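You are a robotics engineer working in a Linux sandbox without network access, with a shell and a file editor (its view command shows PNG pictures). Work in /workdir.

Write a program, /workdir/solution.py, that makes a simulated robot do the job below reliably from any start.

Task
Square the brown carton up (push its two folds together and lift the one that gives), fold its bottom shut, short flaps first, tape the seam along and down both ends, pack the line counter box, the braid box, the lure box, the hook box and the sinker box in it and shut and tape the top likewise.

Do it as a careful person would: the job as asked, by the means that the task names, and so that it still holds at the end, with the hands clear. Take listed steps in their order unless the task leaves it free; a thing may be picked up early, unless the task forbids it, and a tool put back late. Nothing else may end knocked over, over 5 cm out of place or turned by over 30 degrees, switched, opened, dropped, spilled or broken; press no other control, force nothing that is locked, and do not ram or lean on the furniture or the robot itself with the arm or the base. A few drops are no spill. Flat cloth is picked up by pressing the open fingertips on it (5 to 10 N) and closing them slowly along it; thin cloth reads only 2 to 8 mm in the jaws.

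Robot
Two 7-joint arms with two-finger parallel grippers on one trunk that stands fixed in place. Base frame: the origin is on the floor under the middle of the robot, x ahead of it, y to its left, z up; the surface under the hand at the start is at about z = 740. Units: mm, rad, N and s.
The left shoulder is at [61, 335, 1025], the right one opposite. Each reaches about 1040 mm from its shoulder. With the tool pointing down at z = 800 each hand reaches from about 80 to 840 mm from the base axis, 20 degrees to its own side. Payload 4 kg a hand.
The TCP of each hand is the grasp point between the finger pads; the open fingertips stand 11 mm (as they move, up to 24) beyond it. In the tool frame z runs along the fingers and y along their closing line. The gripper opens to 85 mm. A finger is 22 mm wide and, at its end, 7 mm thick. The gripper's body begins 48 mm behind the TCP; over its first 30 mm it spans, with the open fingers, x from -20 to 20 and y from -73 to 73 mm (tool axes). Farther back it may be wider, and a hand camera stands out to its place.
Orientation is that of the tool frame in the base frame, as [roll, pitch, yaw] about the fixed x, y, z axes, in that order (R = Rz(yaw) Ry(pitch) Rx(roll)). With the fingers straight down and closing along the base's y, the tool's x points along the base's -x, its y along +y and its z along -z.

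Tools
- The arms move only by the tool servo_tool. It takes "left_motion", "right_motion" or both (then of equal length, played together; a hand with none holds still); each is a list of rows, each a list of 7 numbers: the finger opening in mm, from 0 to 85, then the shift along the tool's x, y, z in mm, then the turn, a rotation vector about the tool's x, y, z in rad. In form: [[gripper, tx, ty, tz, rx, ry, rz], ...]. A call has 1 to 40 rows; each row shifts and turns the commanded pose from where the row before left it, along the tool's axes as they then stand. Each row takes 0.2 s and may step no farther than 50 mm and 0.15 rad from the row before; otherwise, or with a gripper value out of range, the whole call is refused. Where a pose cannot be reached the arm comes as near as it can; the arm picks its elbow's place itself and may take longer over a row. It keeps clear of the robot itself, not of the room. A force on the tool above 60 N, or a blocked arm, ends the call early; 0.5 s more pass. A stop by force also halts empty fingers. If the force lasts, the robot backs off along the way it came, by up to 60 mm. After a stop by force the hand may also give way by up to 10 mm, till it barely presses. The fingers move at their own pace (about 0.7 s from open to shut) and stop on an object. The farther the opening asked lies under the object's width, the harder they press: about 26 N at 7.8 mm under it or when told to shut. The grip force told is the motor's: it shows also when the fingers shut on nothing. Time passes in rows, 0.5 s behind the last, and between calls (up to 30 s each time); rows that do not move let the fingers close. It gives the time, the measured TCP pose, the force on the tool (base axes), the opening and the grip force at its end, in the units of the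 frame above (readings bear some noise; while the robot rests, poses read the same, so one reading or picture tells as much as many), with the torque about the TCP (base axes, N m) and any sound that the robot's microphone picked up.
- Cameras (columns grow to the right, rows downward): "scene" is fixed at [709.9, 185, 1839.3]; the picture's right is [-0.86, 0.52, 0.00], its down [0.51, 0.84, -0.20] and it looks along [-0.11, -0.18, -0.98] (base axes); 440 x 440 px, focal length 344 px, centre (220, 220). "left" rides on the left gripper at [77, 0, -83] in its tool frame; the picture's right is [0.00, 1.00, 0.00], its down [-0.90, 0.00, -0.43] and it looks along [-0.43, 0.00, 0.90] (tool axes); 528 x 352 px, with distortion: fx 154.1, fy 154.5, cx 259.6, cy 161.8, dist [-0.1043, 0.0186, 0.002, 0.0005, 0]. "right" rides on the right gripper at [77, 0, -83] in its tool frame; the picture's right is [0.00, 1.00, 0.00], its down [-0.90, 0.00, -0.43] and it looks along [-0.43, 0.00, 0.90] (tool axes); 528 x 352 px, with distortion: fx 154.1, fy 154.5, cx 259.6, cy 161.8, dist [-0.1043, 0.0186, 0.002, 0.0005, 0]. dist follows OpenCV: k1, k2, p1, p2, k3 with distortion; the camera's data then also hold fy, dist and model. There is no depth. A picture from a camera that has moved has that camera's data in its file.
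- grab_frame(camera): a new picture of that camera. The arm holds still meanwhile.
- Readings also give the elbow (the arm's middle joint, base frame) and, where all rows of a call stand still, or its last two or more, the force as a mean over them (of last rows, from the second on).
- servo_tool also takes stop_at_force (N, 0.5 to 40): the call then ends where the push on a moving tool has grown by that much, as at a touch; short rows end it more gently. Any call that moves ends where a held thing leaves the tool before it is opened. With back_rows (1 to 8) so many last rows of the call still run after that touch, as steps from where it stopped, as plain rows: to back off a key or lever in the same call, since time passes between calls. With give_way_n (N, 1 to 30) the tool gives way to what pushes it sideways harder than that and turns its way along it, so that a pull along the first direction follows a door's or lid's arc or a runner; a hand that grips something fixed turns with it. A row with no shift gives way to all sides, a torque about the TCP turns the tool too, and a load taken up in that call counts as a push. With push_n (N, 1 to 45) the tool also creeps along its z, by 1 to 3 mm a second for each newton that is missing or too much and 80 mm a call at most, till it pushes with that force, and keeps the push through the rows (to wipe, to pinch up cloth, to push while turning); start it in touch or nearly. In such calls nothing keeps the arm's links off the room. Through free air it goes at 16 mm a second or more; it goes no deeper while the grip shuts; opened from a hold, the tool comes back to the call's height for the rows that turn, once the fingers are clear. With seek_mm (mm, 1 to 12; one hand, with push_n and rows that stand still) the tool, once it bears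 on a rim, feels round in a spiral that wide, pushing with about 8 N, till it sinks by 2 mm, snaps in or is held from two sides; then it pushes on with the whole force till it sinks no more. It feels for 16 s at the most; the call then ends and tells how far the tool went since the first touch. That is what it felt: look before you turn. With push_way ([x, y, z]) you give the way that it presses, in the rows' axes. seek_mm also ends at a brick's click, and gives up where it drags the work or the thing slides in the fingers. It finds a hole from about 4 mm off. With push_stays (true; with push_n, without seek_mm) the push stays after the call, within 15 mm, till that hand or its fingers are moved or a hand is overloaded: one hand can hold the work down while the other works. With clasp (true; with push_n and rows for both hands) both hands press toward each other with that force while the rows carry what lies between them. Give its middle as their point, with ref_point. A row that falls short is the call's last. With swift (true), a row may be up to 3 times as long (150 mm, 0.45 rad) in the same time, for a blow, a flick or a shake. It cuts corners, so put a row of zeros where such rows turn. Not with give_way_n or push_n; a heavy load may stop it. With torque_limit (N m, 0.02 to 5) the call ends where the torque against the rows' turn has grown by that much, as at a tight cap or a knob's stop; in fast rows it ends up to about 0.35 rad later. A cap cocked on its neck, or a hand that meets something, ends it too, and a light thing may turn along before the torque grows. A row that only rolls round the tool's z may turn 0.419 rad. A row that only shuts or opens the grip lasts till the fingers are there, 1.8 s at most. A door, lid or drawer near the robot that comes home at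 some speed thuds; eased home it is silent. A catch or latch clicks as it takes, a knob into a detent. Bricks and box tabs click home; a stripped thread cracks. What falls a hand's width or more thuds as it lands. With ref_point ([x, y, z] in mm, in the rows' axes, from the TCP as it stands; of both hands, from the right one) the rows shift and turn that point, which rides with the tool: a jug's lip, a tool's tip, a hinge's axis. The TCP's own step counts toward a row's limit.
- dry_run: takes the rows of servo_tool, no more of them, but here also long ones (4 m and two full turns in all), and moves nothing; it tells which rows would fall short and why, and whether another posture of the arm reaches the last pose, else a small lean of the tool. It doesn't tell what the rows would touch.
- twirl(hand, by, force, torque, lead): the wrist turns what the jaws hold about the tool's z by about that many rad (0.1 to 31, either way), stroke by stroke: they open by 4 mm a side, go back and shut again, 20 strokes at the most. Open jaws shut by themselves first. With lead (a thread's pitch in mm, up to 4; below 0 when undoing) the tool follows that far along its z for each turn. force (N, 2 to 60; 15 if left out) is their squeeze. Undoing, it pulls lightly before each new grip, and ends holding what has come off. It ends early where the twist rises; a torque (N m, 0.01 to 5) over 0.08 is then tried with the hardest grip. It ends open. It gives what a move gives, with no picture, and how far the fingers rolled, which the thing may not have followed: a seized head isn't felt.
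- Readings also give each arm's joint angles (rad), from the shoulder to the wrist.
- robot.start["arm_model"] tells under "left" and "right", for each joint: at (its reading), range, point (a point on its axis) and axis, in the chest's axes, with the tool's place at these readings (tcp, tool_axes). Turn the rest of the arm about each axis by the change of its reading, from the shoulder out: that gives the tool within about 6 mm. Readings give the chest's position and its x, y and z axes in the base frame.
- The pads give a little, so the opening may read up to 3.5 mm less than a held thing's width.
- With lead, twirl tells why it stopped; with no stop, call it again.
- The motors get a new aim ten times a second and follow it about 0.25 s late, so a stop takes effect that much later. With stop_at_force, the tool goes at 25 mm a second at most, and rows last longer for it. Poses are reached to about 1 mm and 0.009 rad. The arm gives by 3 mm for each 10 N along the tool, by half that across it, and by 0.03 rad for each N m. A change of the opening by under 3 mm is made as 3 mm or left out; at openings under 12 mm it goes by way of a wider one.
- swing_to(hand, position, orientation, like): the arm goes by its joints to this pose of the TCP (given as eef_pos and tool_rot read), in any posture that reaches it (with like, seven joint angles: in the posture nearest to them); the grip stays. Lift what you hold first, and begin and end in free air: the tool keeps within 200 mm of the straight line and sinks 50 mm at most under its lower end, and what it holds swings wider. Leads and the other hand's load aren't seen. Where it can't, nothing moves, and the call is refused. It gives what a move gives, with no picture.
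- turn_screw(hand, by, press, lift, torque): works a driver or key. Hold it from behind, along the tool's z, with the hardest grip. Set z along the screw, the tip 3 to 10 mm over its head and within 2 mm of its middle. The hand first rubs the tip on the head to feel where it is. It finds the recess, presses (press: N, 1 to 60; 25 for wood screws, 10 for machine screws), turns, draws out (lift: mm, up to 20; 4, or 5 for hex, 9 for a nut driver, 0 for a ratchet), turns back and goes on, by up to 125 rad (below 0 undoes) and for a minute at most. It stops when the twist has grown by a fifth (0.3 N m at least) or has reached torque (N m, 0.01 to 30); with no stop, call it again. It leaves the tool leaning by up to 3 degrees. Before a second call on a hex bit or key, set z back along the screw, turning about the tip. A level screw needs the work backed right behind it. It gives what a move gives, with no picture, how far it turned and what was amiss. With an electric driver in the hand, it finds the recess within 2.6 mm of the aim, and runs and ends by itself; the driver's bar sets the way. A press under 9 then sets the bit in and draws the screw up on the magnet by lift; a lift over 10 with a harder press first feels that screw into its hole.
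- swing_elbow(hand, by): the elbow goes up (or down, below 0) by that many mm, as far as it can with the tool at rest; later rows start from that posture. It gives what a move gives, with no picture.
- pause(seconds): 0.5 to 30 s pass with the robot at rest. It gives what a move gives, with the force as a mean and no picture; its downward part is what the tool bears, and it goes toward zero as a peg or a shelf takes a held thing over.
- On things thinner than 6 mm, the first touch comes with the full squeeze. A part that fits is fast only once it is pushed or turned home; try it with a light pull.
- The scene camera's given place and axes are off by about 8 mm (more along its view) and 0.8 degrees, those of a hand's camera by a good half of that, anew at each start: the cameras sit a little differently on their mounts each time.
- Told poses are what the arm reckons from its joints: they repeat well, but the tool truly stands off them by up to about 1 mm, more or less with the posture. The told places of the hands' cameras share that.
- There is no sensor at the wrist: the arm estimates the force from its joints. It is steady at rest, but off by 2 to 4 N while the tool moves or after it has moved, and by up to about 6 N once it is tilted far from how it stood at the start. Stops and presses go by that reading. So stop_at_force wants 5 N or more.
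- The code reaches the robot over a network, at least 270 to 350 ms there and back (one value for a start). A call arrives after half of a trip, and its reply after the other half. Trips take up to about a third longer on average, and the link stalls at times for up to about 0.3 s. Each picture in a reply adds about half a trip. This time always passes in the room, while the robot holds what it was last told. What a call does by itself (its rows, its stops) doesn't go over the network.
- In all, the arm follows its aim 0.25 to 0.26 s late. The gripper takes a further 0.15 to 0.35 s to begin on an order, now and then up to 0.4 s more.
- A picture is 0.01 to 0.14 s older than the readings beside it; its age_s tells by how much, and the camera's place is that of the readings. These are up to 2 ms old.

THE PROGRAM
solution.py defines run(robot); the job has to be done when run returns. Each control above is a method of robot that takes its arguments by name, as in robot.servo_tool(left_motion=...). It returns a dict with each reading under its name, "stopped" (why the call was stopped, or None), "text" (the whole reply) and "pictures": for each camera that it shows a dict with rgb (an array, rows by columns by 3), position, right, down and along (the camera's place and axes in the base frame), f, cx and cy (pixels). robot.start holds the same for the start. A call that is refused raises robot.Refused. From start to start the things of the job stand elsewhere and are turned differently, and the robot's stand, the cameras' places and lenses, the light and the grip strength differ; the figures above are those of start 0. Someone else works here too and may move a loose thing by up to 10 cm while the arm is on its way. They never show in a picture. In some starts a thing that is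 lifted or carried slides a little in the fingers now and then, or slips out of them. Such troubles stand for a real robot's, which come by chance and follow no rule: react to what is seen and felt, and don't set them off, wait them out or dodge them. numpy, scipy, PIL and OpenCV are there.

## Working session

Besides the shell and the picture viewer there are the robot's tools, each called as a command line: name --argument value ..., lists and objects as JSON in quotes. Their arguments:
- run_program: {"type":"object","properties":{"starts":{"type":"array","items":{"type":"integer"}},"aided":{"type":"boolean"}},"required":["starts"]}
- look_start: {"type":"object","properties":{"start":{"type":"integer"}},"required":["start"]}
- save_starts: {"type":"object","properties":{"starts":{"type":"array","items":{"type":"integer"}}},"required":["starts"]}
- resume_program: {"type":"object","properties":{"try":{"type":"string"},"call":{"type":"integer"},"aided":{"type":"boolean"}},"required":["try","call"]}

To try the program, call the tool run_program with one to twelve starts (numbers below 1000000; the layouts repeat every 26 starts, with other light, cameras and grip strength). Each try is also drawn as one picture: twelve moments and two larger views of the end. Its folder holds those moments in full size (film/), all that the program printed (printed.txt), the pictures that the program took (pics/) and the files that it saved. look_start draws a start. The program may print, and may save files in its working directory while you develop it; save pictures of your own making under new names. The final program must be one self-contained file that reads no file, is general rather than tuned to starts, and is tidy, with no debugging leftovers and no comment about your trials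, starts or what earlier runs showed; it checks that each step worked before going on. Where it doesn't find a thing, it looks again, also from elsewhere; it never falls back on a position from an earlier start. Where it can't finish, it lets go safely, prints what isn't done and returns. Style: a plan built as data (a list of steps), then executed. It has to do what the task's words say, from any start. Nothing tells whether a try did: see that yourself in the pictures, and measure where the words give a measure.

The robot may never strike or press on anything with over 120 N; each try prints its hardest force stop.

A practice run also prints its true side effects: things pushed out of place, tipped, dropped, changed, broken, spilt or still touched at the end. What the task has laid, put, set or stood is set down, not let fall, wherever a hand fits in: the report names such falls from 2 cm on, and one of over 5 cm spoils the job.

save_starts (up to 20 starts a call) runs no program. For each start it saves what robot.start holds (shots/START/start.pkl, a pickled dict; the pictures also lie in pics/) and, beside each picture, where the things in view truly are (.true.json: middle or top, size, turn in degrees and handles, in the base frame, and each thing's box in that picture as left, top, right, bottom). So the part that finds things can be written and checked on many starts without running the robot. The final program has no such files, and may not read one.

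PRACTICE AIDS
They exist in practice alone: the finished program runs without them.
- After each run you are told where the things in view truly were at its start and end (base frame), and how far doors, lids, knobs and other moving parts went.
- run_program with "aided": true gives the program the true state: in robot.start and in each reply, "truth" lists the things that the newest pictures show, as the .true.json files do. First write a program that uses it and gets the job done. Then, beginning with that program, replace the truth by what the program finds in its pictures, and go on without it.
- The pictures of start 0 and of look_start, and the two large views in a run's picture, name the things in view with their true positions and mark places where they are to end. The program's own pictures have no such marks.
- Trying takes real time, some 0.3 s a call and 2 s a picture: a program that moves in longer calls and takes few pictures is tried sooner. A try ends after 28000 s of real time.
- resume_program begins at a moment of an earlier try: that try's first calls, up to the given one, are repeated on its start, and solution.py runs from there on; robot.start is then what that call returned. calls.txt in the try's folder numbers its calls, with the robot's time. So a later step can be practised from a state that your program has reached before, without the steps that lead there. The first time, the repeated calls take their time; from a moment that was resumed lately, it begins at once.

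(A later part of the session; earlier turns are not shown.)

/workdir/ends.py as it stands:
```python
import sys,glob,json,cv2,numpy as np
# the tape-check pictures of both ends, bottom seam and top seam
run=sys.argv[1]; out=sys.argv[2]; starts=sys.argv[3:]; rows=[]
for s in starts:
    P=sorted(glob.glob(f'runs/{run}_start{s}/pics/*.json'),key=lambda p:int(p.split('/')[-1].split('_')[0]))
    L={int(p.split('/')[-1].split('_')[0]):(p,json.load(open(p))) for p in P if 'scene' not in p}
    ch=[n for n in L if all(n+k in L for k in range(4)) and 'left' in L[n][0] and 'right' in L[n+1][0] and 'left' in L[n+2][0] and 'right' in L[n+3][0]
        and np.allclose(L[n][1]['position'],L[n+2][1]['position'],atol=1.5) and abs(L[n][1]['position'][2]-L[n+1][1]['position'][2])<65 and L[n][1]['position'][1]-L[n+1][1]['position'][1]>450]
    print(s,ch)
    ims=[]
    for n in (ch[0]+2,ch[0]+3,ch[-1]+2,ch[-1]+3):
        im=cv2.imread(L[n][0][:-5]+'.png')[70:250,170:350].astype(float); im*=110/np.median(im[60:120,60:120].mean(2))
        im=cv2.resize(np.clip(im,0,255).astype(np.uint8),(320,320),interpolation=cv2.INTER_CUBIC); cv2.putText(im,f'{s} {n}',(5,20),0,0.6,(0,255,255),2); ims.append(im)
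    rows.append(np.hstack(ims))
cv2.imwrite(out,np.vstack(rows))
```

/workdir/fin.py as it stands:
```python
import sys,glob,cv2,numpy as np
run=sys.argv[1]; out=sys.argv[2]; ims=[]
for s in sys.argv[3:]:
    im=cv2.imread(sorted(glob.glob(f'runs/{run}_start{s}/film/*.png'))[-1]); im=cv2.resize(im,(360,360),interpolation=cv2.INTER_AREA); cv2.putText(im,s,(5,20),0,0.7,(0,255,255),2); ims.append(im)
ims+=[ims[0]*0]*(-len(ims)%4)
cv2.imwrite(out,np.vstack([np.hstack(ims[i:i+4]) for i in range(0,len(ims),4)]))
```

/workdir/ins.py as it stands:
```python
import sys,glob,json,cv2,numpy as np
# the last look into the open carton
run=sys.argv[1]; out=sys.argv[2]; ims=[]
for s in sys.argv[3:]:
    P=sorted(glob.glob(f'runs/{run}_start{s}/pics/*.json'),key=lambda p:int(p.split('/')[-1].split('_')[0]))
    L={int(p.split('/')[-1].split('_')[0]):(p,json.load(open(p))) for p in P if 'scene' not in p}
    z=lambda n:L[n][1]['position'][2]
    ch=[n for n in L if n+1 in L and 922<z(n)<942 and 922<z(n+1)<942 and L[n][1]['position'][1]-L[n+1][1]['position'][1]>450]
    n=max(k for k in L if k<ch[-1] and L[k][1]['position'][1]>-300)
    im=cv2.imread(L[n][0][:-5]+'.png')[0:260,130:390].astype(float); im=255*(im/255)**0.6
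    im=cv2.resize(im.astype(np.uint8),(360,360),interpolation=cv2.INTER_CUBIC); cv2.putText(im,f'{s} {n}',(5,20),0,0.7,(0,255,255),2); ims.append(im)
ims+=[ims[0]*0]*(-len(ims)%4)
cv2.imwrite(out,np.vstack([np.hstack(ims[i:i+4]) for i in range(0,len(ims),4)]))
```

run_program --starts '[2080,2082,2084,2086,2088,2090,2092,2094,2096,2098,2100,2102]'

```text
start 2080: the program ran to its end; ended at 1273 s after 559 calls; force stops 0; side effects: none; picture: runs/080_start2080/film.png
truly, at the start (base frame, mm): line counter box middle [600.0, -205.0, 760.0], turned 102.0 degrees; brown carton inside top [731.0, 266.0, 818.0], turned -151.0 degrees; braid box middle [676.0, -33.0, 758.0], turned -44.0 degrees; lure box middle [444.0, -69.0, 754.0], turned -107.0 degrees; hook box middle [491.0, 42.0, 752.0], turned -137.0 degrees; sinker box middle [410.0, 55.0, 754.0], turned -139.0 degrees; brown carton back bottom flap middle [579.0, 231.0, 751.0], turned to 0.0 degrees (shut 90.0, open 0.0); brown carton back wall middle [623.0, 153.0, 751.0], turned to 178.0 degrees (shut 90.0, open 0.0); brown carton front bottom flap middle [710.0, 304.0, 742.0], turned to 0.0 degrees (shut 90.0, open 0.0); brown carton left bottom flap middle [742.0, 318.0, 748.0], turned to 0.0 degrees (shut 90.0, open 0.0); brown carton back top flap middle [666.0, 76.0, 751.0], turned to 0.0 degrees (shut 90.0, open 0.0); brown carton left wall middle [784.0, 244.0, 748.0], turned to 2.0 degrees (shut 90.0, open 0.0)
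truly, at the end (base frame, mm): brown carton middle [698.0, 190.0, 792.0], turned -71.0 degrees; brown carton left wall middle [590.0, 268.0, 792.0], turned to 87.5 degrees (shut 90.0, open 0.0); brown carton left top flap middle [604.0, 233.0, 839.0], turned to 90.0 degrees (shut 90.0, open 0.0)
truly, parts that move: brown carton back bottom flap turns from 90 (shut) to 0 (open) degrees: 0 at the start, -2.3 to 90.3 on the way, 90 at the end; brown carton back wall turns from 90 (shut) to 0 (open) degrees: 178 at the start, 45 to 178 on the way, 92.5 at the end; brown carton front bottom flap turns from 90 (shut) to 0 (open) degrees: 0 at the start, 0 to 90.3 on the way, 90 at the end; brown carton left bottom flap turns from 90 (shut) to 0 (open) degrees: 0 at the start, 0 to 133.9 on the way, 89.7 at the end; brown carton back top flap turns from 90 (shut) to 0 (open) degrees: 0 at the start, -3 to 90.5 on the way, 90.2 at the end; brown carton left wall turns from 90 (shut) to 0 (open) degrees: 2 at the start, 2 to 135 on the way, 87.5 at the end; brown carton left top flap turns from 90 (shut) to 0 (open) degrees: 0 at the start, 0 to 128.4 on the way, 90 at the end; brown carton front top flap turns from 90 (shut) to 0 (open) degrees: 0 at the start, 0 to 90.3 on the way, 90.3 at the end
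The carton is packed and taped.

start 2082: the program ran to its end; ended at 1314 s after 581 calls; force stops 0; side effects: none; picture: runs/080_start2082/film.png
truly, at the start (base frame, mm): line counter box middle [602.0, -220.0, 760.0], turned 145.0 degrees; brown carton inside top [688.0, 91.0, 818.0], turned -165.0 degrees; braid box middle [455.0, -205.0, 758.0], turned 139.0 degrees; lure box middle [347.0, -116.0, 754.0], turned -54.0 degrees; hook box middle [671.0, -170.0, 752.0], turned 112.0 degrees; sinker box middle [396.0, -31.0, 754.0], turned 51.0 degrees; brown carton back bottom flap middle [531.0, 96.0, 751.0], turned to 0.0 degrees (shut 90.0, open 0.0); brown carton front bottom flap middle [676.0, 134.0, 742.0], turned to 0.0 degrees (shut 90.0, open 0.0); brown carton back wall middle [554.0, 10.0, 751.0], turned to 178.0 degrees (shut 90.0, open 0.0); brown carton left bottom flap middle [711.0, 139.0, 748.0], turned to 0.0 degrees (shut 90.0, open 0.0); brown carton back top flap middle [576.0, -76.0, 751.0], turned to 0.0 degrees (shut 90.0, open 0.0); brown carton left wall middle [733.0, 57.0, 748.0], turned to 2.0 degrees (shut 90.0, open 0.0)
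truly, at the end (base frame, mm): brown carton middle [710.0, 102.0, 792.0], turned -87.0 degrees
truly, parts that move: brown carton back bottom flap turns from 90 (shut) to 0 (open) degrees: 0 at the start, -2.5 to 90.3 on the way, 90.1 at the end; brown carton front bottom flap turns from 90 (shut) to 0 (open) degrees: 0 at the start, 0 to 90.4 on the way, 90 at the end; brown carton back wall turns from 90 (shut) to 0 (open) degrees: 178 at the start, 45 to 178 on the way, 92.5 at the end; brown carton left bottom flap turns from 90 (shut) to 0 (open) degrees: 0 at the start, 0 to 130.6 on the way, 89.7 at the end; brown carton back top flap turns from 90 (shut) to 0 (open) degrees: 0 at the start, -4.2 to 90.3 on the way, 90.3 at the end; brown carton left wall turns from 90 (shut) to 0 (open) degrees: 2 at the start, 2 to 135 on the way, 87.5 at the end; brown carton front top flap turns from 90 (shut) to 0 (open) degrees: 0 at the start, -0.5 to 90.3 on the way, 90.3 at the end; brown carton left top flap turns from 90 (shut) to 0 (open) degrees: 0 at the start, 0 to 127 on the way, 90 at the end
The carton is packed and taped.

start 2084: the program ran to its end; ended at 1216 s after 570 calls; force stops 0; side effects: none; picture: runs/080_start2084/film.png
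truly, at the start (base frame, mm): line counter box middle [513.0, -251.0, 760.0], turned 64.0 degrees; brown carton inside top [619.0, 230.0, 818.0], turned -135.0 degrees; braid box middle [497.0, -80.0, 758.0], turned -42.0 degrees; lure box middle [428.0, -128.0, 754.0], turned 106.0 degrees; hook box middle [606.0, -115.0, 752.0], turned -115.0 degrees; sinker box middle [336.0, 93.0, 754.0], turned 129.0 degrees; brown carton front bottom flap middle [588.0, 261.0, 742.0], turned to 0.0 degrees (shut 90.0, open 0.0); brown carton left bottom flap middle [615.0, 283.0, 748.0], turned to 0.0 degrees (shut 90.0, open 0.0); brown carton back bottom flap middle [482.0, 155.0, 751.0], turned to 0.0 degrees (shut 90.0, open 0.0); brown carton left wall middle [675.0, 223.0, 748.0], turned to 2.0 degrees (shut 90.0, open 0.0); brown carton right bottom flap middle [460.0, 127.0, 744.0], turned to -0.0 degrees (shut 90.0, open 0.0); brown carton back wall middle [545.0, 92.0, 751.0], turned to 178.0 degrees (shut 90.0, open 0.0); brown carton right wall middle [520.0, 67.0, 744.0], turned to 2.0 degrees (shut 90.0, open 0.0); brown carton left top flap middle [735.0, 163.0, 748.0], turned to 0.0 degrees (shut 90.0, open 0.0); brown carton front top flap middle [713.0, 135.0, 742.0], turned to 0.0 degrees (shut 90.0, open 0.0); brown carton back top flap middle [607.0, 29.0, 751.0], turned to 0.0 degrees (shut 90.0, open 0.0)
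truly, at the end (base frame, mm): brown carton middle [701.0, 127.0, 792.0], turned -81.0 degrees; brown carton left wall middle [608.0, 223.0, 792.0], turned to 87.6 degrees (shut 90.0, open 0.0); brown carton left top flap middle [616.0, 186.0, 839.0], turned to 90.0 degrees (shut 90.0, open 0.0)
truly, parts that move: brown carton front bottom flap turns from 90 (shut) to 0 (open) degrees: 0 at the start, 0 to 90.3 on the way, 90 at the end; brown carton left bottom flap turns from 90 (shut) to 0 (open) degrees: 0 at the start, 0 to 133.9 on the way, 89.7 at the end; brown carton back bottom flap turns from 90 (shut) to 0 (open) degrees: 0 at the start, -2.6 to 90.3 on the way, 90 at the end; brown carton left wall turns from 90 (shut) to 0 (open) degrees: 2 at the start, 2 to 135 on the way, 87.6 at the end; brown carton right bottom flap turns from 90 (shut) to 0 (open) degrees: -0 at the start, -0 to 130.8 on the way, 89.7 at the end; brown carton back wall turns from 90 (shut) to 0 (open) degrees: 178 at the start, 45 to 178 on the way, 92.4 at the end; brown carton right wall turns from 90 (shut) to 0 (open) degrees: 2 at the start, 2 to 92.8 on the way, 87.6 at the end; brown carton left top flap turns from 90 (shut) to 0 (open) degrees: 0 at the start, 0 to 125.4 on the way, 90 at the end
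At 811 s a thing has slipped out of the left hand.
The carton is packed and taped.

start 2086: the program ran to its end; ended at 1273 s after 577 calls; force stops 0; side effects: none; picture: runs/080_start2086/film.png
truly, at the start (base frame, mm): line counter box middle [597.0, -161.0, 760.0], turned -59.0 degrees; brown carton inside top [650.0, 355.0, 818.0], turned -140.0 degrees; braid box middle [507.0, -26.0, 758.0], turned -80.0 degrees; lure box middle [681.0, -64.0, 754.0], turned 34.0 degrees; hook box middle [422.0, 21.0, 752.0], turned 32.0 degrees; sinker box middle [345.0, 71.0, 754.0], turned 42.0 degrees; brown carton back bottom flap middle [506.0, 293.0, 751.0], turned to 0.0 degrees (shut 90.0, open 0.0); brown carton right bottom flap middle [482.0, 267.0, 744.0], turned to -0.0 degrees (shut 90.0, open 0.0); brown carton front bottom flap middle [622.0, 389.0, 742.0], turned to 0.0 degrees (shut 90.0, open 0.0); brown carton left bottom flap middle [651.0, 408.0, 748.0], turned to 0.0 degrees (shut 90.0, open 0.0); brown carton back wall middle [563.0, 225.0, 751.0], turned to 178.0 degrees (shut 90.0, open 0.0); brown carton right wall middle [536.0, 202.0, 744.0], turned to 2.0 degrees (shut 90.0, open 0.0); brown carton left wall middle [705.0, 343.0, 748.0], turned to 2.0 degrees (shut 90.0, open 0.0); brown carton back top flap middle [620.0, 156.0, 751.0], turned to 0.0 degrees (shut 90.0, open 0.0); brown carton right top flap middle [591.0, 137.0, 744.0], turned to -0.0 degrees (shut 90.0, open 0.0); brown carton front top flap middle [735.0, 252.0, 742.0], turned to 0.0 degrees (shut 90.0, open 0.0)
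truly, at the end (base frame, mm): brown carton middle [709.0, 162.0, 792.0], turned -77.0 degrees; brown carton left wall middle [610.0, 252.0, 792.0], turned to 87.5 degrees (shut 90.0, open 0.0); brown carton left top flap middle [620.0, 215.0, 839.0], turned to 90.0 degrees (shut 90.0, open 0.0)
truly, parts that move: brown carton back bottom flap turns from 90 (shut) to 0 (open) degrees: 0 at the start, -2.3 to 90.3 on the way, 90 at the end; brown carton right bottom flap turns from 90 (shut) to 0 (open) degrees: -0 at the start, -0 to 129.6 on the way, 89.7 at the end; brown carton front bottom flap turns from 90 (shut) to 0 (open) degrees: 0 at the start, -0.4 to 90.3 on the way, 90 at the end; brown carton left bottom flap turns from 90 (shut) to 0 (open) degrees: 0 at the start, 0 to 134.7 on the way, 89.7 at the end; brown carton back wall turns from 90 (shut) to 0 (open) degrees: 178 at the start, 45 to 178 on the way, 92.5 at the end; brown carton right wall turns from 90 (shut) to 0 (open) degrees: 2 at the start, 2 to 92.8 on the way, 87.5 at the end; brown carton left wall turns from 90 (shut) to 0 (open) degrees: 2 at the start, 2 to 135 on the way, 87.5 at the end; brown carton back top flap turns from 90 (shut) to 0 (open) degrees: 0 at the start, -4.6 to 90.5 on the way, 90.2 at the end
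The carton is packed and taped.

start 2088: the program ran to its end; ended at 1188 s after 547 calls; force stops 0; side effects: none; picture: runs/080_start2088/film.png
truly, at the start (base frame, mm): line counter box middle [550.0, -197.0, 760.0], turned 93.0 degrees; brown carton inside top [618.0, 234.0, 818.0], turned -112.0 degrees; braid box middle [465.0, -103.0, 758.0], turned 135.0 degrees; lure box middle [409.0, 95.0, 754.0], turned -100.0 degrees; hook box middle [298.0, 1.0, 752.0], turned 160.0 degrees; sinker box middle [630.0, -94.0, 754.0], turned -65.0 degrees; brown carton back wall middle [603.0, 78.0, 751.0], turned to 178.0 degrees (shut 90.0, open 0.0); brown carton back top flap middle [685.0, 45.0, 751.0], turned to 0.0 degrees (shut 90.0, open 0.0); brown carton back bottom flap middle [521.0, 112.0, 751.0], turned to 0.0 degrees (shut 90.0, open 0.0); brown carton left bottom flap middle [594.0, 282.0, 748.0], turned to 0.0 degrees (shut 90.0, open 0.0); brown carton front bottom flap middle [577.0, 251.0, 742.0], turned to 0.0 degrees (shut 90.0, open 0.0); brown carton left wall middle [673.0, 250.0, 748.0], turned to 2.0 degrees (shut 90.0, open 0.0); carton leaflet middle [837.0, -215.0, 825.0], turned -134.0 degrees; brown carton front top flap middle [742.0, 184.0, 742.0], turned to 0.0 degrees (shut 90.0, open 0.0); brown carton left top flap middle [751.0, 218.0, 748.0], turned to 0.0 degrees (shut 90.0, open 0.0)
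truly, at the end (base frame, mm): brown carton middle [680.0, 139.0, 792.0], turned -78.0 degrees; brown carton left wall middle [582.0, 230.0, 792.0], turned to 87.5 degrees (shut 90.0, open 0.0); brown carton left top flap middle [592.0, 193.0, 839.0], turned to 90.0 degrees (shut 90.0, open 0.0)
truly, parts that move: brown carton back wall turns from 90 (shut) to 0 (open) degrees: 178 at the start, 45 to 178 on the way, 92.5 at the end; brown carton back top flap turns from 90 (shut) to 0 (open) degrees: 0 at the start, -3.9 to 90.6 on the way, 90.2 at the end; brown carton back bottom flap turns from 90 (shut) to 0 (open) degrees: 0 at the start, -2.4 to 90.3 on the way, 90 at the end; brown carton left bottom flap turns from 90 (shut) to 0 (open) degrees: 0 at the start, 0 to 134.7 on the way, 89.7 at the end; brown carton front bottom flap turns from 90 (shut) to 0 (open) degrees: 0 at the start, 0 to 90.3 on the way, 90 at the end; brown carton left wall turns from 90 (shut) to 0 (open) degrees: 2 at the start, 2 to 135 on the way, 87.5 at the end; brown carton front top flap turns from 90 (shut) to 0 (open) degrees: 0 at the start, 0 to 90.3 on the way, 90.3 at the end; brown carton left top flap turns from 90 (shut) to 0 (open) degrees: 0 at the start, 0 to 129.1 on the way, 90 at the end
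The carton is packed and taped.

start 2090: the program ran to its end; ended at 1226 s after 573 calls; force stops 0; side effects: none; picture: runs/080_start2090/film.png
truly, at the start (base frame, mm): line counter box middle [576.0, -106.0, 760.0], turned 50.0 degrees; brown carton inside top [690.0, 230.0, 818.0], turned -135.0 degrees; braid box middle [691.0, -142.0, 758.0], turned -36.0 degrees; lure box middle [477.0, -60.0, 754.0], turned -134.0 degrees; hook box middle [429.0, -12.0, 752.0], turned -137.0 degrees; sinker box middle [329.0, -26.0, 754.0], turned -76.0 degrees; brown carton back bottom flap middle [552.0, 155.0, 751.0], turned to 0.0 degrees (shut 90.0, open 0.0); brown carton right wall middle [590.0, 67.0, 744.0], turned to 2.0 degrees (shut 90.0, open 0.0); brown carton back top flap middle [678.0, 29.0, 751.0], turned to 0.0 degrees (shut 90.0, open 0.0); brown carton right bottom flap middle [530.0, 127.0, 744.0], turned to -0.0 degrees (shut 90.0, open 0.0); brown carton back wall middle [615.0, 92.0, 751.0], turned to 178.0 degrees (shut 90.0, open 0.0); brown carton front bottom flap middle [658.0, 261.0, 742.0], turned to 0.0 degrees (shut 90.0, open 0.0); brown carton left bottom flap middle [686.0, 283.0, 748.0], turned to 0.0 degrees (shut 90.0, open 0.0); brown carton left wall middle [746.0, 223.0, 748.0], turned to 2.0 degrees (shut 90.0, open 0.0); carton leaflet middle [905.0, -226.0, 825.0], turned -135.0 degrees
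truly, at the end (base frame, mm): brown carton middle [711.0, 160.0, 792.0], turned -78.0 degrees; brown carton left wall middle [614.0, 251.0, 792.0], turned to 87.5 degrees (shut 90.0, open 0.0); brown carton left top flap middle [623.0, 214.0, 839.0], turned to 90.0 degrees (shut 90.0, open 0.0)
truly, parts that move: brown carton back bottom flap turns from 90 (shut) to 0 (open) degrees: 0 at the start, -2.4 to 90.3 on the way, 90 at the end; brown carton right wall turns from 90 (shut) to 0 (open) degrees: 2 at the start, 2 to 92.7 on the way, 87.5 at the end; brown carton back top flap turns from 90 (shut) to 0 (open) degrees: 0 at the start, -3.6 to 90.4 on the way, 90.2 at the end; brown carton right bottom flap turns from 90 (shut) to 0 (open) degrees: -0 at the start, -0 to 132.3 on the way, 89.7 at the end; brown carton back wall turns from 90 (shut) to 0 (open) degrees: 178 at the start, 45 to 178 on the way, 92.5 at the end; brown carton front bottom flap turns from 90 (shut) to 0 (open) degrees: 0 at the start, 0 to 90.3 on the way, 90 at the end; brown carton left bottom flap turns from 90 (shut) to 0 (open) degrees: 0 at the start, 0 to 135.5 on the way, 89.7 at the end; brown carton left wall turns from 90 (shut) to 0 (open) degrees: 2 at the start, 2 to 135 on the way, 87.5 at the end
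The carton is packed and taped.

start 2092: the program ran to its end; ended at 1276 s after 545 calls; force stops 0; side effects: none; picture: runs/080_start2092/film.png
truly, at the start (base frame, mm): line counter box middle [668.0, -205.0, 760.0], turned 123.0 degrees; brown carton inside top [708.0, 104.0, 818.0], turned -150.0 degrees; braid box middle [583.0, -278.0, 758.0], turned 70.0 degrees; lure box middle [453.0, -133.0, 754.0], turned -123.0 degrees; hook box middle [741.0, -150.0, 752.0], turned 149.0 degrees; sinker box middle [419.0, -22.0, 754.0], turned -137.0 degrees; brown carton back bottom flap middle [556.0, 68.0, 751.0], turned to 0.0 degrees (shut 90.0, open 0.0); brown carton front bottom flap middle [686.0, 143.0, 742.0], turned to 0.0 degrees (shut 90.0, open 0.0); brown carton back wall middle [600.0, -9.0, 751.0], turned to 178.0 degrees (shut 90.0, open 0.0); brown carton left bottom flap middle [719.0, 157.0, 748.0], turned to 0.0 degrees (shut 90.0, open 0.0); brown carton left wall middle [761.0, 83.0, 748.0], turned to 2.0 degrees (shut 90.0, open 0.0); brown carton back top flap middle [644.0, -86.0, 751.0], turned to 0.0 degrees (shut 90.0, open 0.0); brown carton front top flap middle [775.0, -11.0, 742.0], turned to 0.0 degrees (shut 90.0, open 0.0); brown carton left top flap middle [803.0, 9.0, 748.0], turned to 0.0 degrees (shut 90.0, open 0.0)
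truly, at the end (base frame, mm): brown carton middle [706.0, 74.0, 792.0], turned -92.0 degrees
truly, parts that move: brown carton back bottom flap turns from 90 (shut) to 0 (open) degrees: 0 at the start, -2.6 to 90.3 on the way, 90 at the end; brown carton front bottom flap turns from 90 (shut) to 0 (open) degrees: 0 at the start, 0 to 90.3 on the way, 90 at the end; brown carton back wall turns from 90 (shut) to 0 (open) degrees: 178 at the start, 45 to 178 on the way, 92.5 at the end; brown carton left bottom flap turns from 90 (shut) to 0 (open) degrees: 0 at the start, 0 to 137.5 on the way, 89.7 at the end; brown carton left wall turns from 90 (shut) to 0 (open) degrees: 2 at the start, 2 to 135 on the way, 87.5 at the end; brown carton back top flap turns from 90 (shut) to 0 (open) degrees: 0 at the start, -4.4 to 90.3 on the way, 90.2 at the end; brown carton front top flap turns from 90 (shut) to 0 (open) degrees: 0 at the start, 0 to 90.3 on the way, 90.3 at the end; brown carton left top flap turns from 90 (shut) to 0 (open) degrees: 0 at the start, 0 to 128.1 on the way, 90 at the end
The carton is packed and taped.

start 2094: the program ran to its end; ended at 1294 s after 554 calls; force stops 0; side effects: none; picture: runs/080_start2094/film.png
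truly, at the start (base frame, mm): line counter box middle [555.0, -229.0, 760.0], turned -145.0 degrees; brown carton inside top [669.0, 204.0, 818.0], turned -137.0 degrees; braid box middle [681.0, -118.0, 758.0], turned 84.0 degrees; lure box middle [352.0, -39.0, 754.0], turned -10.0 degrees; hook box middle [414.0, 124.0, 752.0], turned -145.0 degrees; sinker box middle [473.0, -170.0, 754.0], turned 142.0 degrees; brown carton front bottom flap middle [639.0, 237.0, 742.0], turned to 0.0 degrees (shut 90.0, open 0.0); brown carton left bottom flap middle [667.0, 258.0, 748.0], turned to 0.0 degrees (shut 90.0, open 0.0); brown carton back bottom flap middle [529.0, 135.0, 751.0], turned to 0.0 degrees (shut 90.0, open 0.0); brown carton left wall middle [725.0, 195.0, 748.0], turned to 2.0 degrees (shut 90.0, open 0.0); brown carton back wall middle [589.0, 70.0, 751.0], turned to 178.0 degrees (shut 90.0, open 0.0); brown carton back top flap middle [650.0, 5.0, 751.0], turned to 0.0 degrees (shut 90.0, open 0.0); brown carton left top flap middle [783.0, 133.0, 748.0], turned to 0.0 degrees (shut 90.0, open 0.0); brown carton front top flap middle [760.0, 106.0, 742.0], turned to 0.0 degrees (shut 90.0, open 0.0)
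truly, at the end (base frame, mm): brown carton middle [678.0, 125.0, 792.0], turned -82.0 degrees; brown carton left wall middle [587.0, 221.0, 792.0], turned to 87.5 degrees (shut 90.0, open 0.0); brown carton left top flap middle [594.0, 184.0, 839.0], turned to 90.0 degrees (shut 90.0, open 0.0)
truly, parts that move: brown carton front bottom flap turns from 90 (shut) to 0 (open) degrees: 0 at the start, 0 to 90.3 on the way, 90 at the end; brown carton left bottom flap turns from 90 (shut) to 0 (open) degrees: 0 at the start, 0 to 133.6 on the way, 89.7 at the end; brown carton back bottom flap turns from 90 (shut) to 0 (open) degrees: 0 at the start, -2.4 to 90.3 on the way, 90 at the end; brown carton left wall turns from 90 (shut) to 0 (open) degrees: 2 at the start, 2 to 135 on the way, 87.5 at the end; brown carton back wall turns from 90 (shut) to 0 (open) degrees: 178 at the start, 45 to 178 on the way, 92.5 at the end; brown carton back top flap turns from 90 (shut) to 0 (open) degrees: 0 at the start, -3.9 to 90.5 on the way, 90.2 at the end; brown carton left top flap turns from 90 (shut) to 0 (open) degrees: 0 at the start, 0 to 130.3 on the way, 90 at the end; brown carton front top flap turns from 90 (shut) to 0 (open) degrees: 0 at the start, 0 to 90.3 on the way, 90.3 at the end
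The carton is packed and taped.

start 2096: the program ran to its end; ended at 1329 s after 579 calls; force stops 0; side effects: none; picture: runs/080_start2096/film.png
truly, at the start (base frame, mm): line counter box middle [618.0, -315.0, 760.0], turned 16.0 degrees; brown carton inside top [669.0, 212.0, 818.0], turned -132.0 degrees; braid box middle [558.0, -195.0, 758.0], turned 166.0 degrees; lure box middle [756.0, -175.0, 754.0], turned 39.0 degrees; hook box middle [480.0, -125.0, 752.0], turned -115.0 degrees; sinker box middle [424.0, -63.0, 754.0], turned -69.0 degrees; brown carton back bottom flap middle [536.0, 130.0, 751.0], turned to 0.0 degrees (shut 90.0, open 0.0); brown carton front bottom flap middle [636.0, 241.0, 742.0], turned to 0.0 degrees (shut 90.0, open 0.0); brown carton back wall middle [602.0, 71.0, 751.0], turned to 178.0 degrees (shut 90.0, open 0.0); brown carton left bottom flap middle [663.0, 265.0, 748.0], turned to 0.0 degrees (shut 90.0, open 0.0); brown carton back top flap middle [668.0, 11.0, 751.0], turned to 0.0 degrees (shut 90.0, open 0.0); brown carton left wall middle [726.0, 208.0, 748.0], turned to 2.0 degrees (shut 90.0, open 0.0); brown carton front top flap middle [768.0, 122.0, 742.0], turned to 0.0 degrees (shut 90.0, open 0.0); brown carton left top flap middle [789.0, 151.0, 748.0], turned to 0.0 degrees (shut 90.0, open 0.0)
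truly, at the end (base frame, mm): brown carton middle [705.0, 46.0, 792.0], turned -97.0 degrees
truly, parts that move: brown carton back bottom flap turns from 90 (shut) to 0 (open) degrees: 0 at the start, -2.7 to 90.3 on the way, 90 at the end; brown carton front bottom flap turns from 90 (shut) to 0 (open) degrees: 0 at the start, 0 to 90.5 on the way, 90 at the end; brown carton back wall turns from 90 (shut) to 0 (open) degrees: 178 at the start, 45 to 178 on the way, 92.5 at the end; brown carton left bottom flap turns from 90 (shut) to 0 (open) degrees: 0 at the start, 0 to 131.4 on the way, 89.7 at the end; brown carton back top flap turns from 90 (shut) to 0 (open) degrees: 0 at the start, -3.9 to 90.6 on the way, 90.3 at the end; brown carton left wall turns from 90 (shut) to 0 (open) degrees: 2 at the start, 2 to 135 on the way, 87.5 at the end; brown carton front top flap turns from 90 (shut) to 0 (open) degrees: 0 at the start, -0.8 to 90.3 on the way, 90.3 at the end; brown carton left top flap turns from 90 (shut) to 0 (open) degrees: 0 at the start, 0 to 126.2 on the way, 90 at the end
The carton is packed and taped.

start 2098: the program ran to its end; ended at 1230 s after 541 calls; force stops 0; side effects: none; picture: runs/080_start2098/film.png
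truly, at the start (base frame, mm): line counter box middle [676.0, -83.0, 760.0], turned 82.0 degrees; brown carton inside top [671.0, 277.0, 818.0], turned -129.0 degrees; braid box middle [456.0, 10.0, 758.0], turned 26.0 degrees; lure box middle [404.0, -90.0, 754.0], turned -63.0 degrees; hook box middle [319.0, -10.0, 752.0], turned 134.0 degrees; sinker box middle [537.0, -132.0, 754.0], turned -103.0 degrees; brown carton front bottom flap middle [637.0, 305.0, 742.0], turned to 0.0 degrees (shut 90.0, open 0.0); brown carton left bottom flap middle [662.0, 330.0, 748.0], turned to 0.0 degrees (shut 90.0, open 0.0); brown carton back bottom flap middle [543.0, 188.0, 751.0], turned to 0.0 degrees (shut 90.0, open 0.0); brown carton right bottom flap middle [524.0, 158.0, 744.0], turned to -0.0 degrees (shut 90.0, open 0.0); brown carton right wall middle [590.0, 105.0, 744.0], turned to 2.0 degrees (shut 90.0, open 0.0); brown carton left wall middle [728.0, 277.0, 748.0], turned to 2.0 degrees (shut 90.0, open 0.0); brown carton back top flap middle [682.0, 77.0, 751.0], turned to 0.0 degrees (shut 90.0, open 0.0); brown carton back wall middle [612.0, 133.0, 751.0], turned to 178.0 degrees (shut 90.0, open 0.0); carton leaflet middle [893.0, -207.0, 825.0], turned -138.0 degrees; brown carton left top flap middle [794.0, 224.0, 748.0], turned to 0.0 degrees (shut 90.0, open 0.0)
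truly, at the end (base frame, mm): brown carton middle [699.0, 164.0, 792.0], turned -76.0 degrees; brown carton left wall middle [598.0, 251.0, 792.0], turned to 87.5 degrees (shut 90.0, open 0.0); brown carton left top flap middle [609.0, 215.0, 839.0], turned to 90.0 degrees (shut 90.0, open 0.0)
truly, parts that move: brown carton front bottom flap turns from 90 (shut) to 0 (open) degrees: 0 at the start, 0 to 90.3 on the way, 90 at the end; brown carton left bottom flap turns from 90 (shut) to 0 (open) degrees: 0 at the start, 0 to 133.4 on the way, 89.7 at the end; brown carton back bottom flap turns from 90 (shut) to 0 (open) degrees: 0 at the start, -2.3 to 90.3 on the way, 90 at the end; brown carton right bottom flap turns from 90 (shut) to 0 (open) degrees: -0 at the start, -0 to 129.7 on the way, 89.7 at the end; brown carton right wall turns from 90 (shut) to 0 (open) degrees: 2 at the start, 2 to 92.8 on the way, 87.5 at the end; brown carton left wall turns from 90 (shut) to 0 (open) degrees: 2 at the start, 2 to 135 on the way, 87.5 at the end; brown carton back top flap turns from 90 (shut) to 0 (open) degrees: 0 at the start, -4.8 to 90.3 on the way, 90.2 at the end; brown carton back wall turns from 90 (shut) to 0 (open) degrees: 178 at the start, 45 to 178 on the way, 92.5 at the end
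The carton is packed and taped.

start 2100: the program ran to its end; ended at 1231 s after 556 calls; force stops 0; side effects: none; picture: runs/080_start2100/film.png
truly, at the start (base frame, mm): line counter box middle [509.0, -200.0, 760.0], turned -169.0 degrees; brown carton inside top [631.0, 177.0, 818.0], turned -128.0 degrees; braid box middle [463.0, -115.0, 758.0], turned -142.0 degrees; lure box middle [400.0, -64.0, 754.0], turned -141.0 degrees; hook box middle [308.0, -52.0, 752.0], turned -41.0 degrees; sinker box middle [326.0, 43.0, 754.0], turned -110.0 degrees; brown carton front bottom flap middle [596.0, 204.0, 742.0], turned to 0.0 degrees (shut 90.0, open 0.0); brown carton left bottom flap middle [621.0, 229.0, 748.0], turned to 0.0 degrees (shut 90.0, open 0.0); brown carton back top flap middle [646.0, -23.0, 751.0], turned to 0.0 degrees (shut 90.0, open 0.0); brown carton back bottom flap middle [505.0, 85.0, 751.0], turned to 0.0 degrees (shut 90.0, open 0.0); brown carton back wall middle [575.0, 31.0, 751.0], turned to 178.0 degrees (shut 90.0, open 0.0); carton leaflet middle [787.0, -250.0, 825.0], turned -142.0 degrees; brown carton left wall middle [688.0, 178.0, 748.0], turned to 2.0 degrees (shut 90.0, open 0.0); brown carton left top flap middle [755.0, 126.0, 748.0], turned to 0.0 degrees (shut 90.0, open 0.0); brown carton front top flap middle [737.0, 96.0, 742.0], turned to 0.0 degrees (shut 90.0, open 0.0)
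truly, at the end (base frame, mm): brown carton middle [681.0, 100.0, 792.0], turned -87.0 degrees; brown carton left wall middle [598.0, 205.0, 792.0], turned to 88.1 degrees (shut 90.0, open 0.0)
truly, parts that move: brown carton front bottom flap turns from 90 (shut) to 0 (open) degrees: 0 at the start, 0 to 90.3 on the way, 90 at the end; brown carton left bottom flap turns from 90 (shut) to 0 (open) degrees: 0 at the start, 0 to 137.5 on the way, 89.7 at the end; brown carton back top flap turns from 90 (shut) to 0 (open) degrees: 0 at the start, -4.3 to 90.3 on the way, 90.2 at the end; brown carton back bottom flap turns from 90 (shut) to 0 (open) degrees: 0 at the start, -2.4 to 90.3 on the way, 90 at the end; brown carton back wall turns from 90 (shut) to 0 (open) degrees: 178 at the start, 45 to 178 on the way, 91.9 at the end; brown carton left wall turns from 90 (shut) to 0 (open) degrees: 2 at the start, 2 to 135 on the way, 88.1 at the end; brown carton left top flap turns from 90 (shut) to 0 (open) degrees: 0 at the start, 0 to 130.7 on the way, 90 at the end; brown carton front top flap turns from 90 (shut) to 0 (open) degrees: 0 at the start, 0 to 90.3 on the way, 90.3 at the end
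The carton is packed and taped.

start 2102: the program ran to its end; ended at 1430 s after 639 calls; force stops 0; side effects: none; picture: runs/080_start2102/film.png
truly, at the start (base frame, mm): line counter box middle [597.0, -157.0, 760.0], turned 7.0 degrees; brown carton inside top [687.0, 236.0, 818.0], turned -152.0 degrees; braid box middle [462.0, -132.0, 758.0], turned -17.0 degrees; lure box middle [442.0, -25.0, 754.0], turned -134.0 degrees; hook box middle [391.0, 9.0, 752.0], turned -125.0 degrees; sinker box middle [375.0, 111.0, 754.0], turned 88.0 degrees; brown carton back bottom flap middle [534.0, 205.0, 751.0], turned to 0.0 degrees (shut 90.0, open 0.0); brown carton right bottom flap middle [505.0, 185.0, 744.0], turned to -0.0 degrees (shut 90.0, open 0.0); brown carton front bottom flap middle [667.0, 275.0, 742.0], turned to 0.0 degrees (shut 90.0, open 0.0); brown carton left bottom flap middle [699.0, 288.0, 748.0], turned to 0.0 degrees (shut 90.0, open 0.0); brown carton back wall middle [576.0, 126.0, 751.0], turned to 178.0 degrees (shut 90.0, open 0.0); brown carton right wall middle [545.0, 110.0, 744.0], turned to 2.0 degrees (shut 90.0, open 0.0); brown carton left wall middle [739.0, 213.0, 748.0], turned to 2.0 degrees (shut 90.0, open 0.0); brown carton back top flap middle [618.0, 48.0, 751.0], turned to 0.0 degrees (shut 90.0, open 0.0); brown carton front top flap middle [750.0, 118.0, 742.0], turned to 0.0 degrees (shut 90.0, open 0.0); brown carton left top flap middle [779.0, 138.0, 748.0], turned to 0.0 degrees (shut 90.0, open 0.0)
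truly, at the end (base frame, mm): brown carton middle [710.0, 92.0, 792.0], turned -88.0 degrees
truly, parts that move: brown carton back bottom flap turns from 90 (shut) to 0 (open) degrees: 0 at the start, -2.4 to 90.3 on the way, 90 at the end; brown carton right bottom flap turns from 90 (shut) to 0 (open) degrees: -0 at the start, -0 to 131.4 on the way, 89.7 at the end; brown carton front bottom flap turns from 90 (shut) to 0 (open) degrees: 0 at the start, 0 to 90.5 on the way, 90 at the end; brown carton left bottom flap turns from 90 (shut) to 0 (open) degrees: 0 at the start, 0 to 131.4 on the way, 89.7 at the end; brown carton back wall turns from 90 (shut) to 0 (open) degrees: 178 at the start, 45 to 178 on the way, 92.4 at the end; brown carton right wall turns from 90 (shut) to 0 (open) degrees: 2 at the start, 2 to 92.8 on the way, 87.6 at the end; brown carton left wall turns from 90 (shut) to 0 (open) degrees: 2 at the start, 2 to 135 on the way, 87.6 at the end; brown carton back top flap turns from 90 (shut) to 0 (open) degrees: 0 at the start, -4.4 to 90.6 on the way, 87.4 at the end
The lure box was set down in the carton, but does not show there.
At 1154 s a thing has slipped out of the left hand.
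The carton is packed and taped.
```

```bash
cd /workdir && cmp solution.py runs/080_start2102/solution.py && cp solution.py bak/solution_080.py && cp -r src bak/src_0103g; S="2080 2082 2084 2086 2088 2090 2092 2094 2096 2098 2100 2102"; ls runs/080_start2102/pics | wc -l; python ins.py 080 v/i.png $S; python fin.py 080 v/f.png $S; python ends.py 080 v/e1.png 2080 2082 2084 2086; python ends.py 080 v/e2.png 2088 2090 2092 2094; python ends.py 080 v/e3.png 2096 2098 2100 2102; awk '$2>1090 && $2<1260' runs/080_start2102/calls.txt | grep -v dry | tr '\n' ';'
```

```text
532
2080 [254, 583]
2082 [254, 603]
2084 [224, 591]
2086 [237, 597]
2088 [250, 570]
2090 [258, 598]
2092 [249, 570]
2094 [242, 575]
2096 [258, 586]
2098 [232, 561]
2100 [249, 578]
2102 [242, 662]
498 1097.5 s pause;499 1101.2 s servo_tool;500 1101.5 s grab_frame;501 1102.0 s grab_frame;502 1102.5 s grab_frame;504 1113.1 s servo_tool;505 1113.5 s grab_frame;506 1114.0 s grab_frame;507 1114.5 s grab_frame;508 1124.0 s swing_to;511 1126.2 s servo_tool;512 1129.2 s servo_tool;513 1129.6 s grab_frame;514 1130.1 s grab_frame;515 1130.6 s grab_frame;517 1136.6 s servo_tool;518 1137.0 s grab_frame;519 1137.5 s grab_frame;520 1139.5 s servo_tool;521 1141.6 s servo_tool;522 1144.3 s servo_tool;523 1144.7 s grab_frame;524 1150.7 s servo_tool;526 1153.6 s servo_tool;527 1156.3 s servo_tool;528 1158.3 s servo_tool;530 1164.4 s servo_tool;531 1164.8 s grab_frame;532 1165.4 s grab_frame;533 1165.9 s grab_frame;535 1179.2 s servo_tool;536 1179.6 s grab_frame;537 1180.1 s grab_frame;538 1182.0 s servo_tool;539 1185.3 s servo_tool;540 1187.7 s servo_tool;541 1188.1 s grab_frame;542 1194.3 s servo_tool;544 1211.6 s servo_tool;546 1214.6 s servo_tool;548 1220.1 s servo_tool;549 1224.8 s servo_tool;550 1227.3 s servo_tool;551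 1229.8 s servo_tool;552 1230.2 s grab_frame;553 1237.5 s servo_tool;554 1247.1 s servo_tool;555 1251.2 s servo_tool;557 1253.4 s servo_tool;
```

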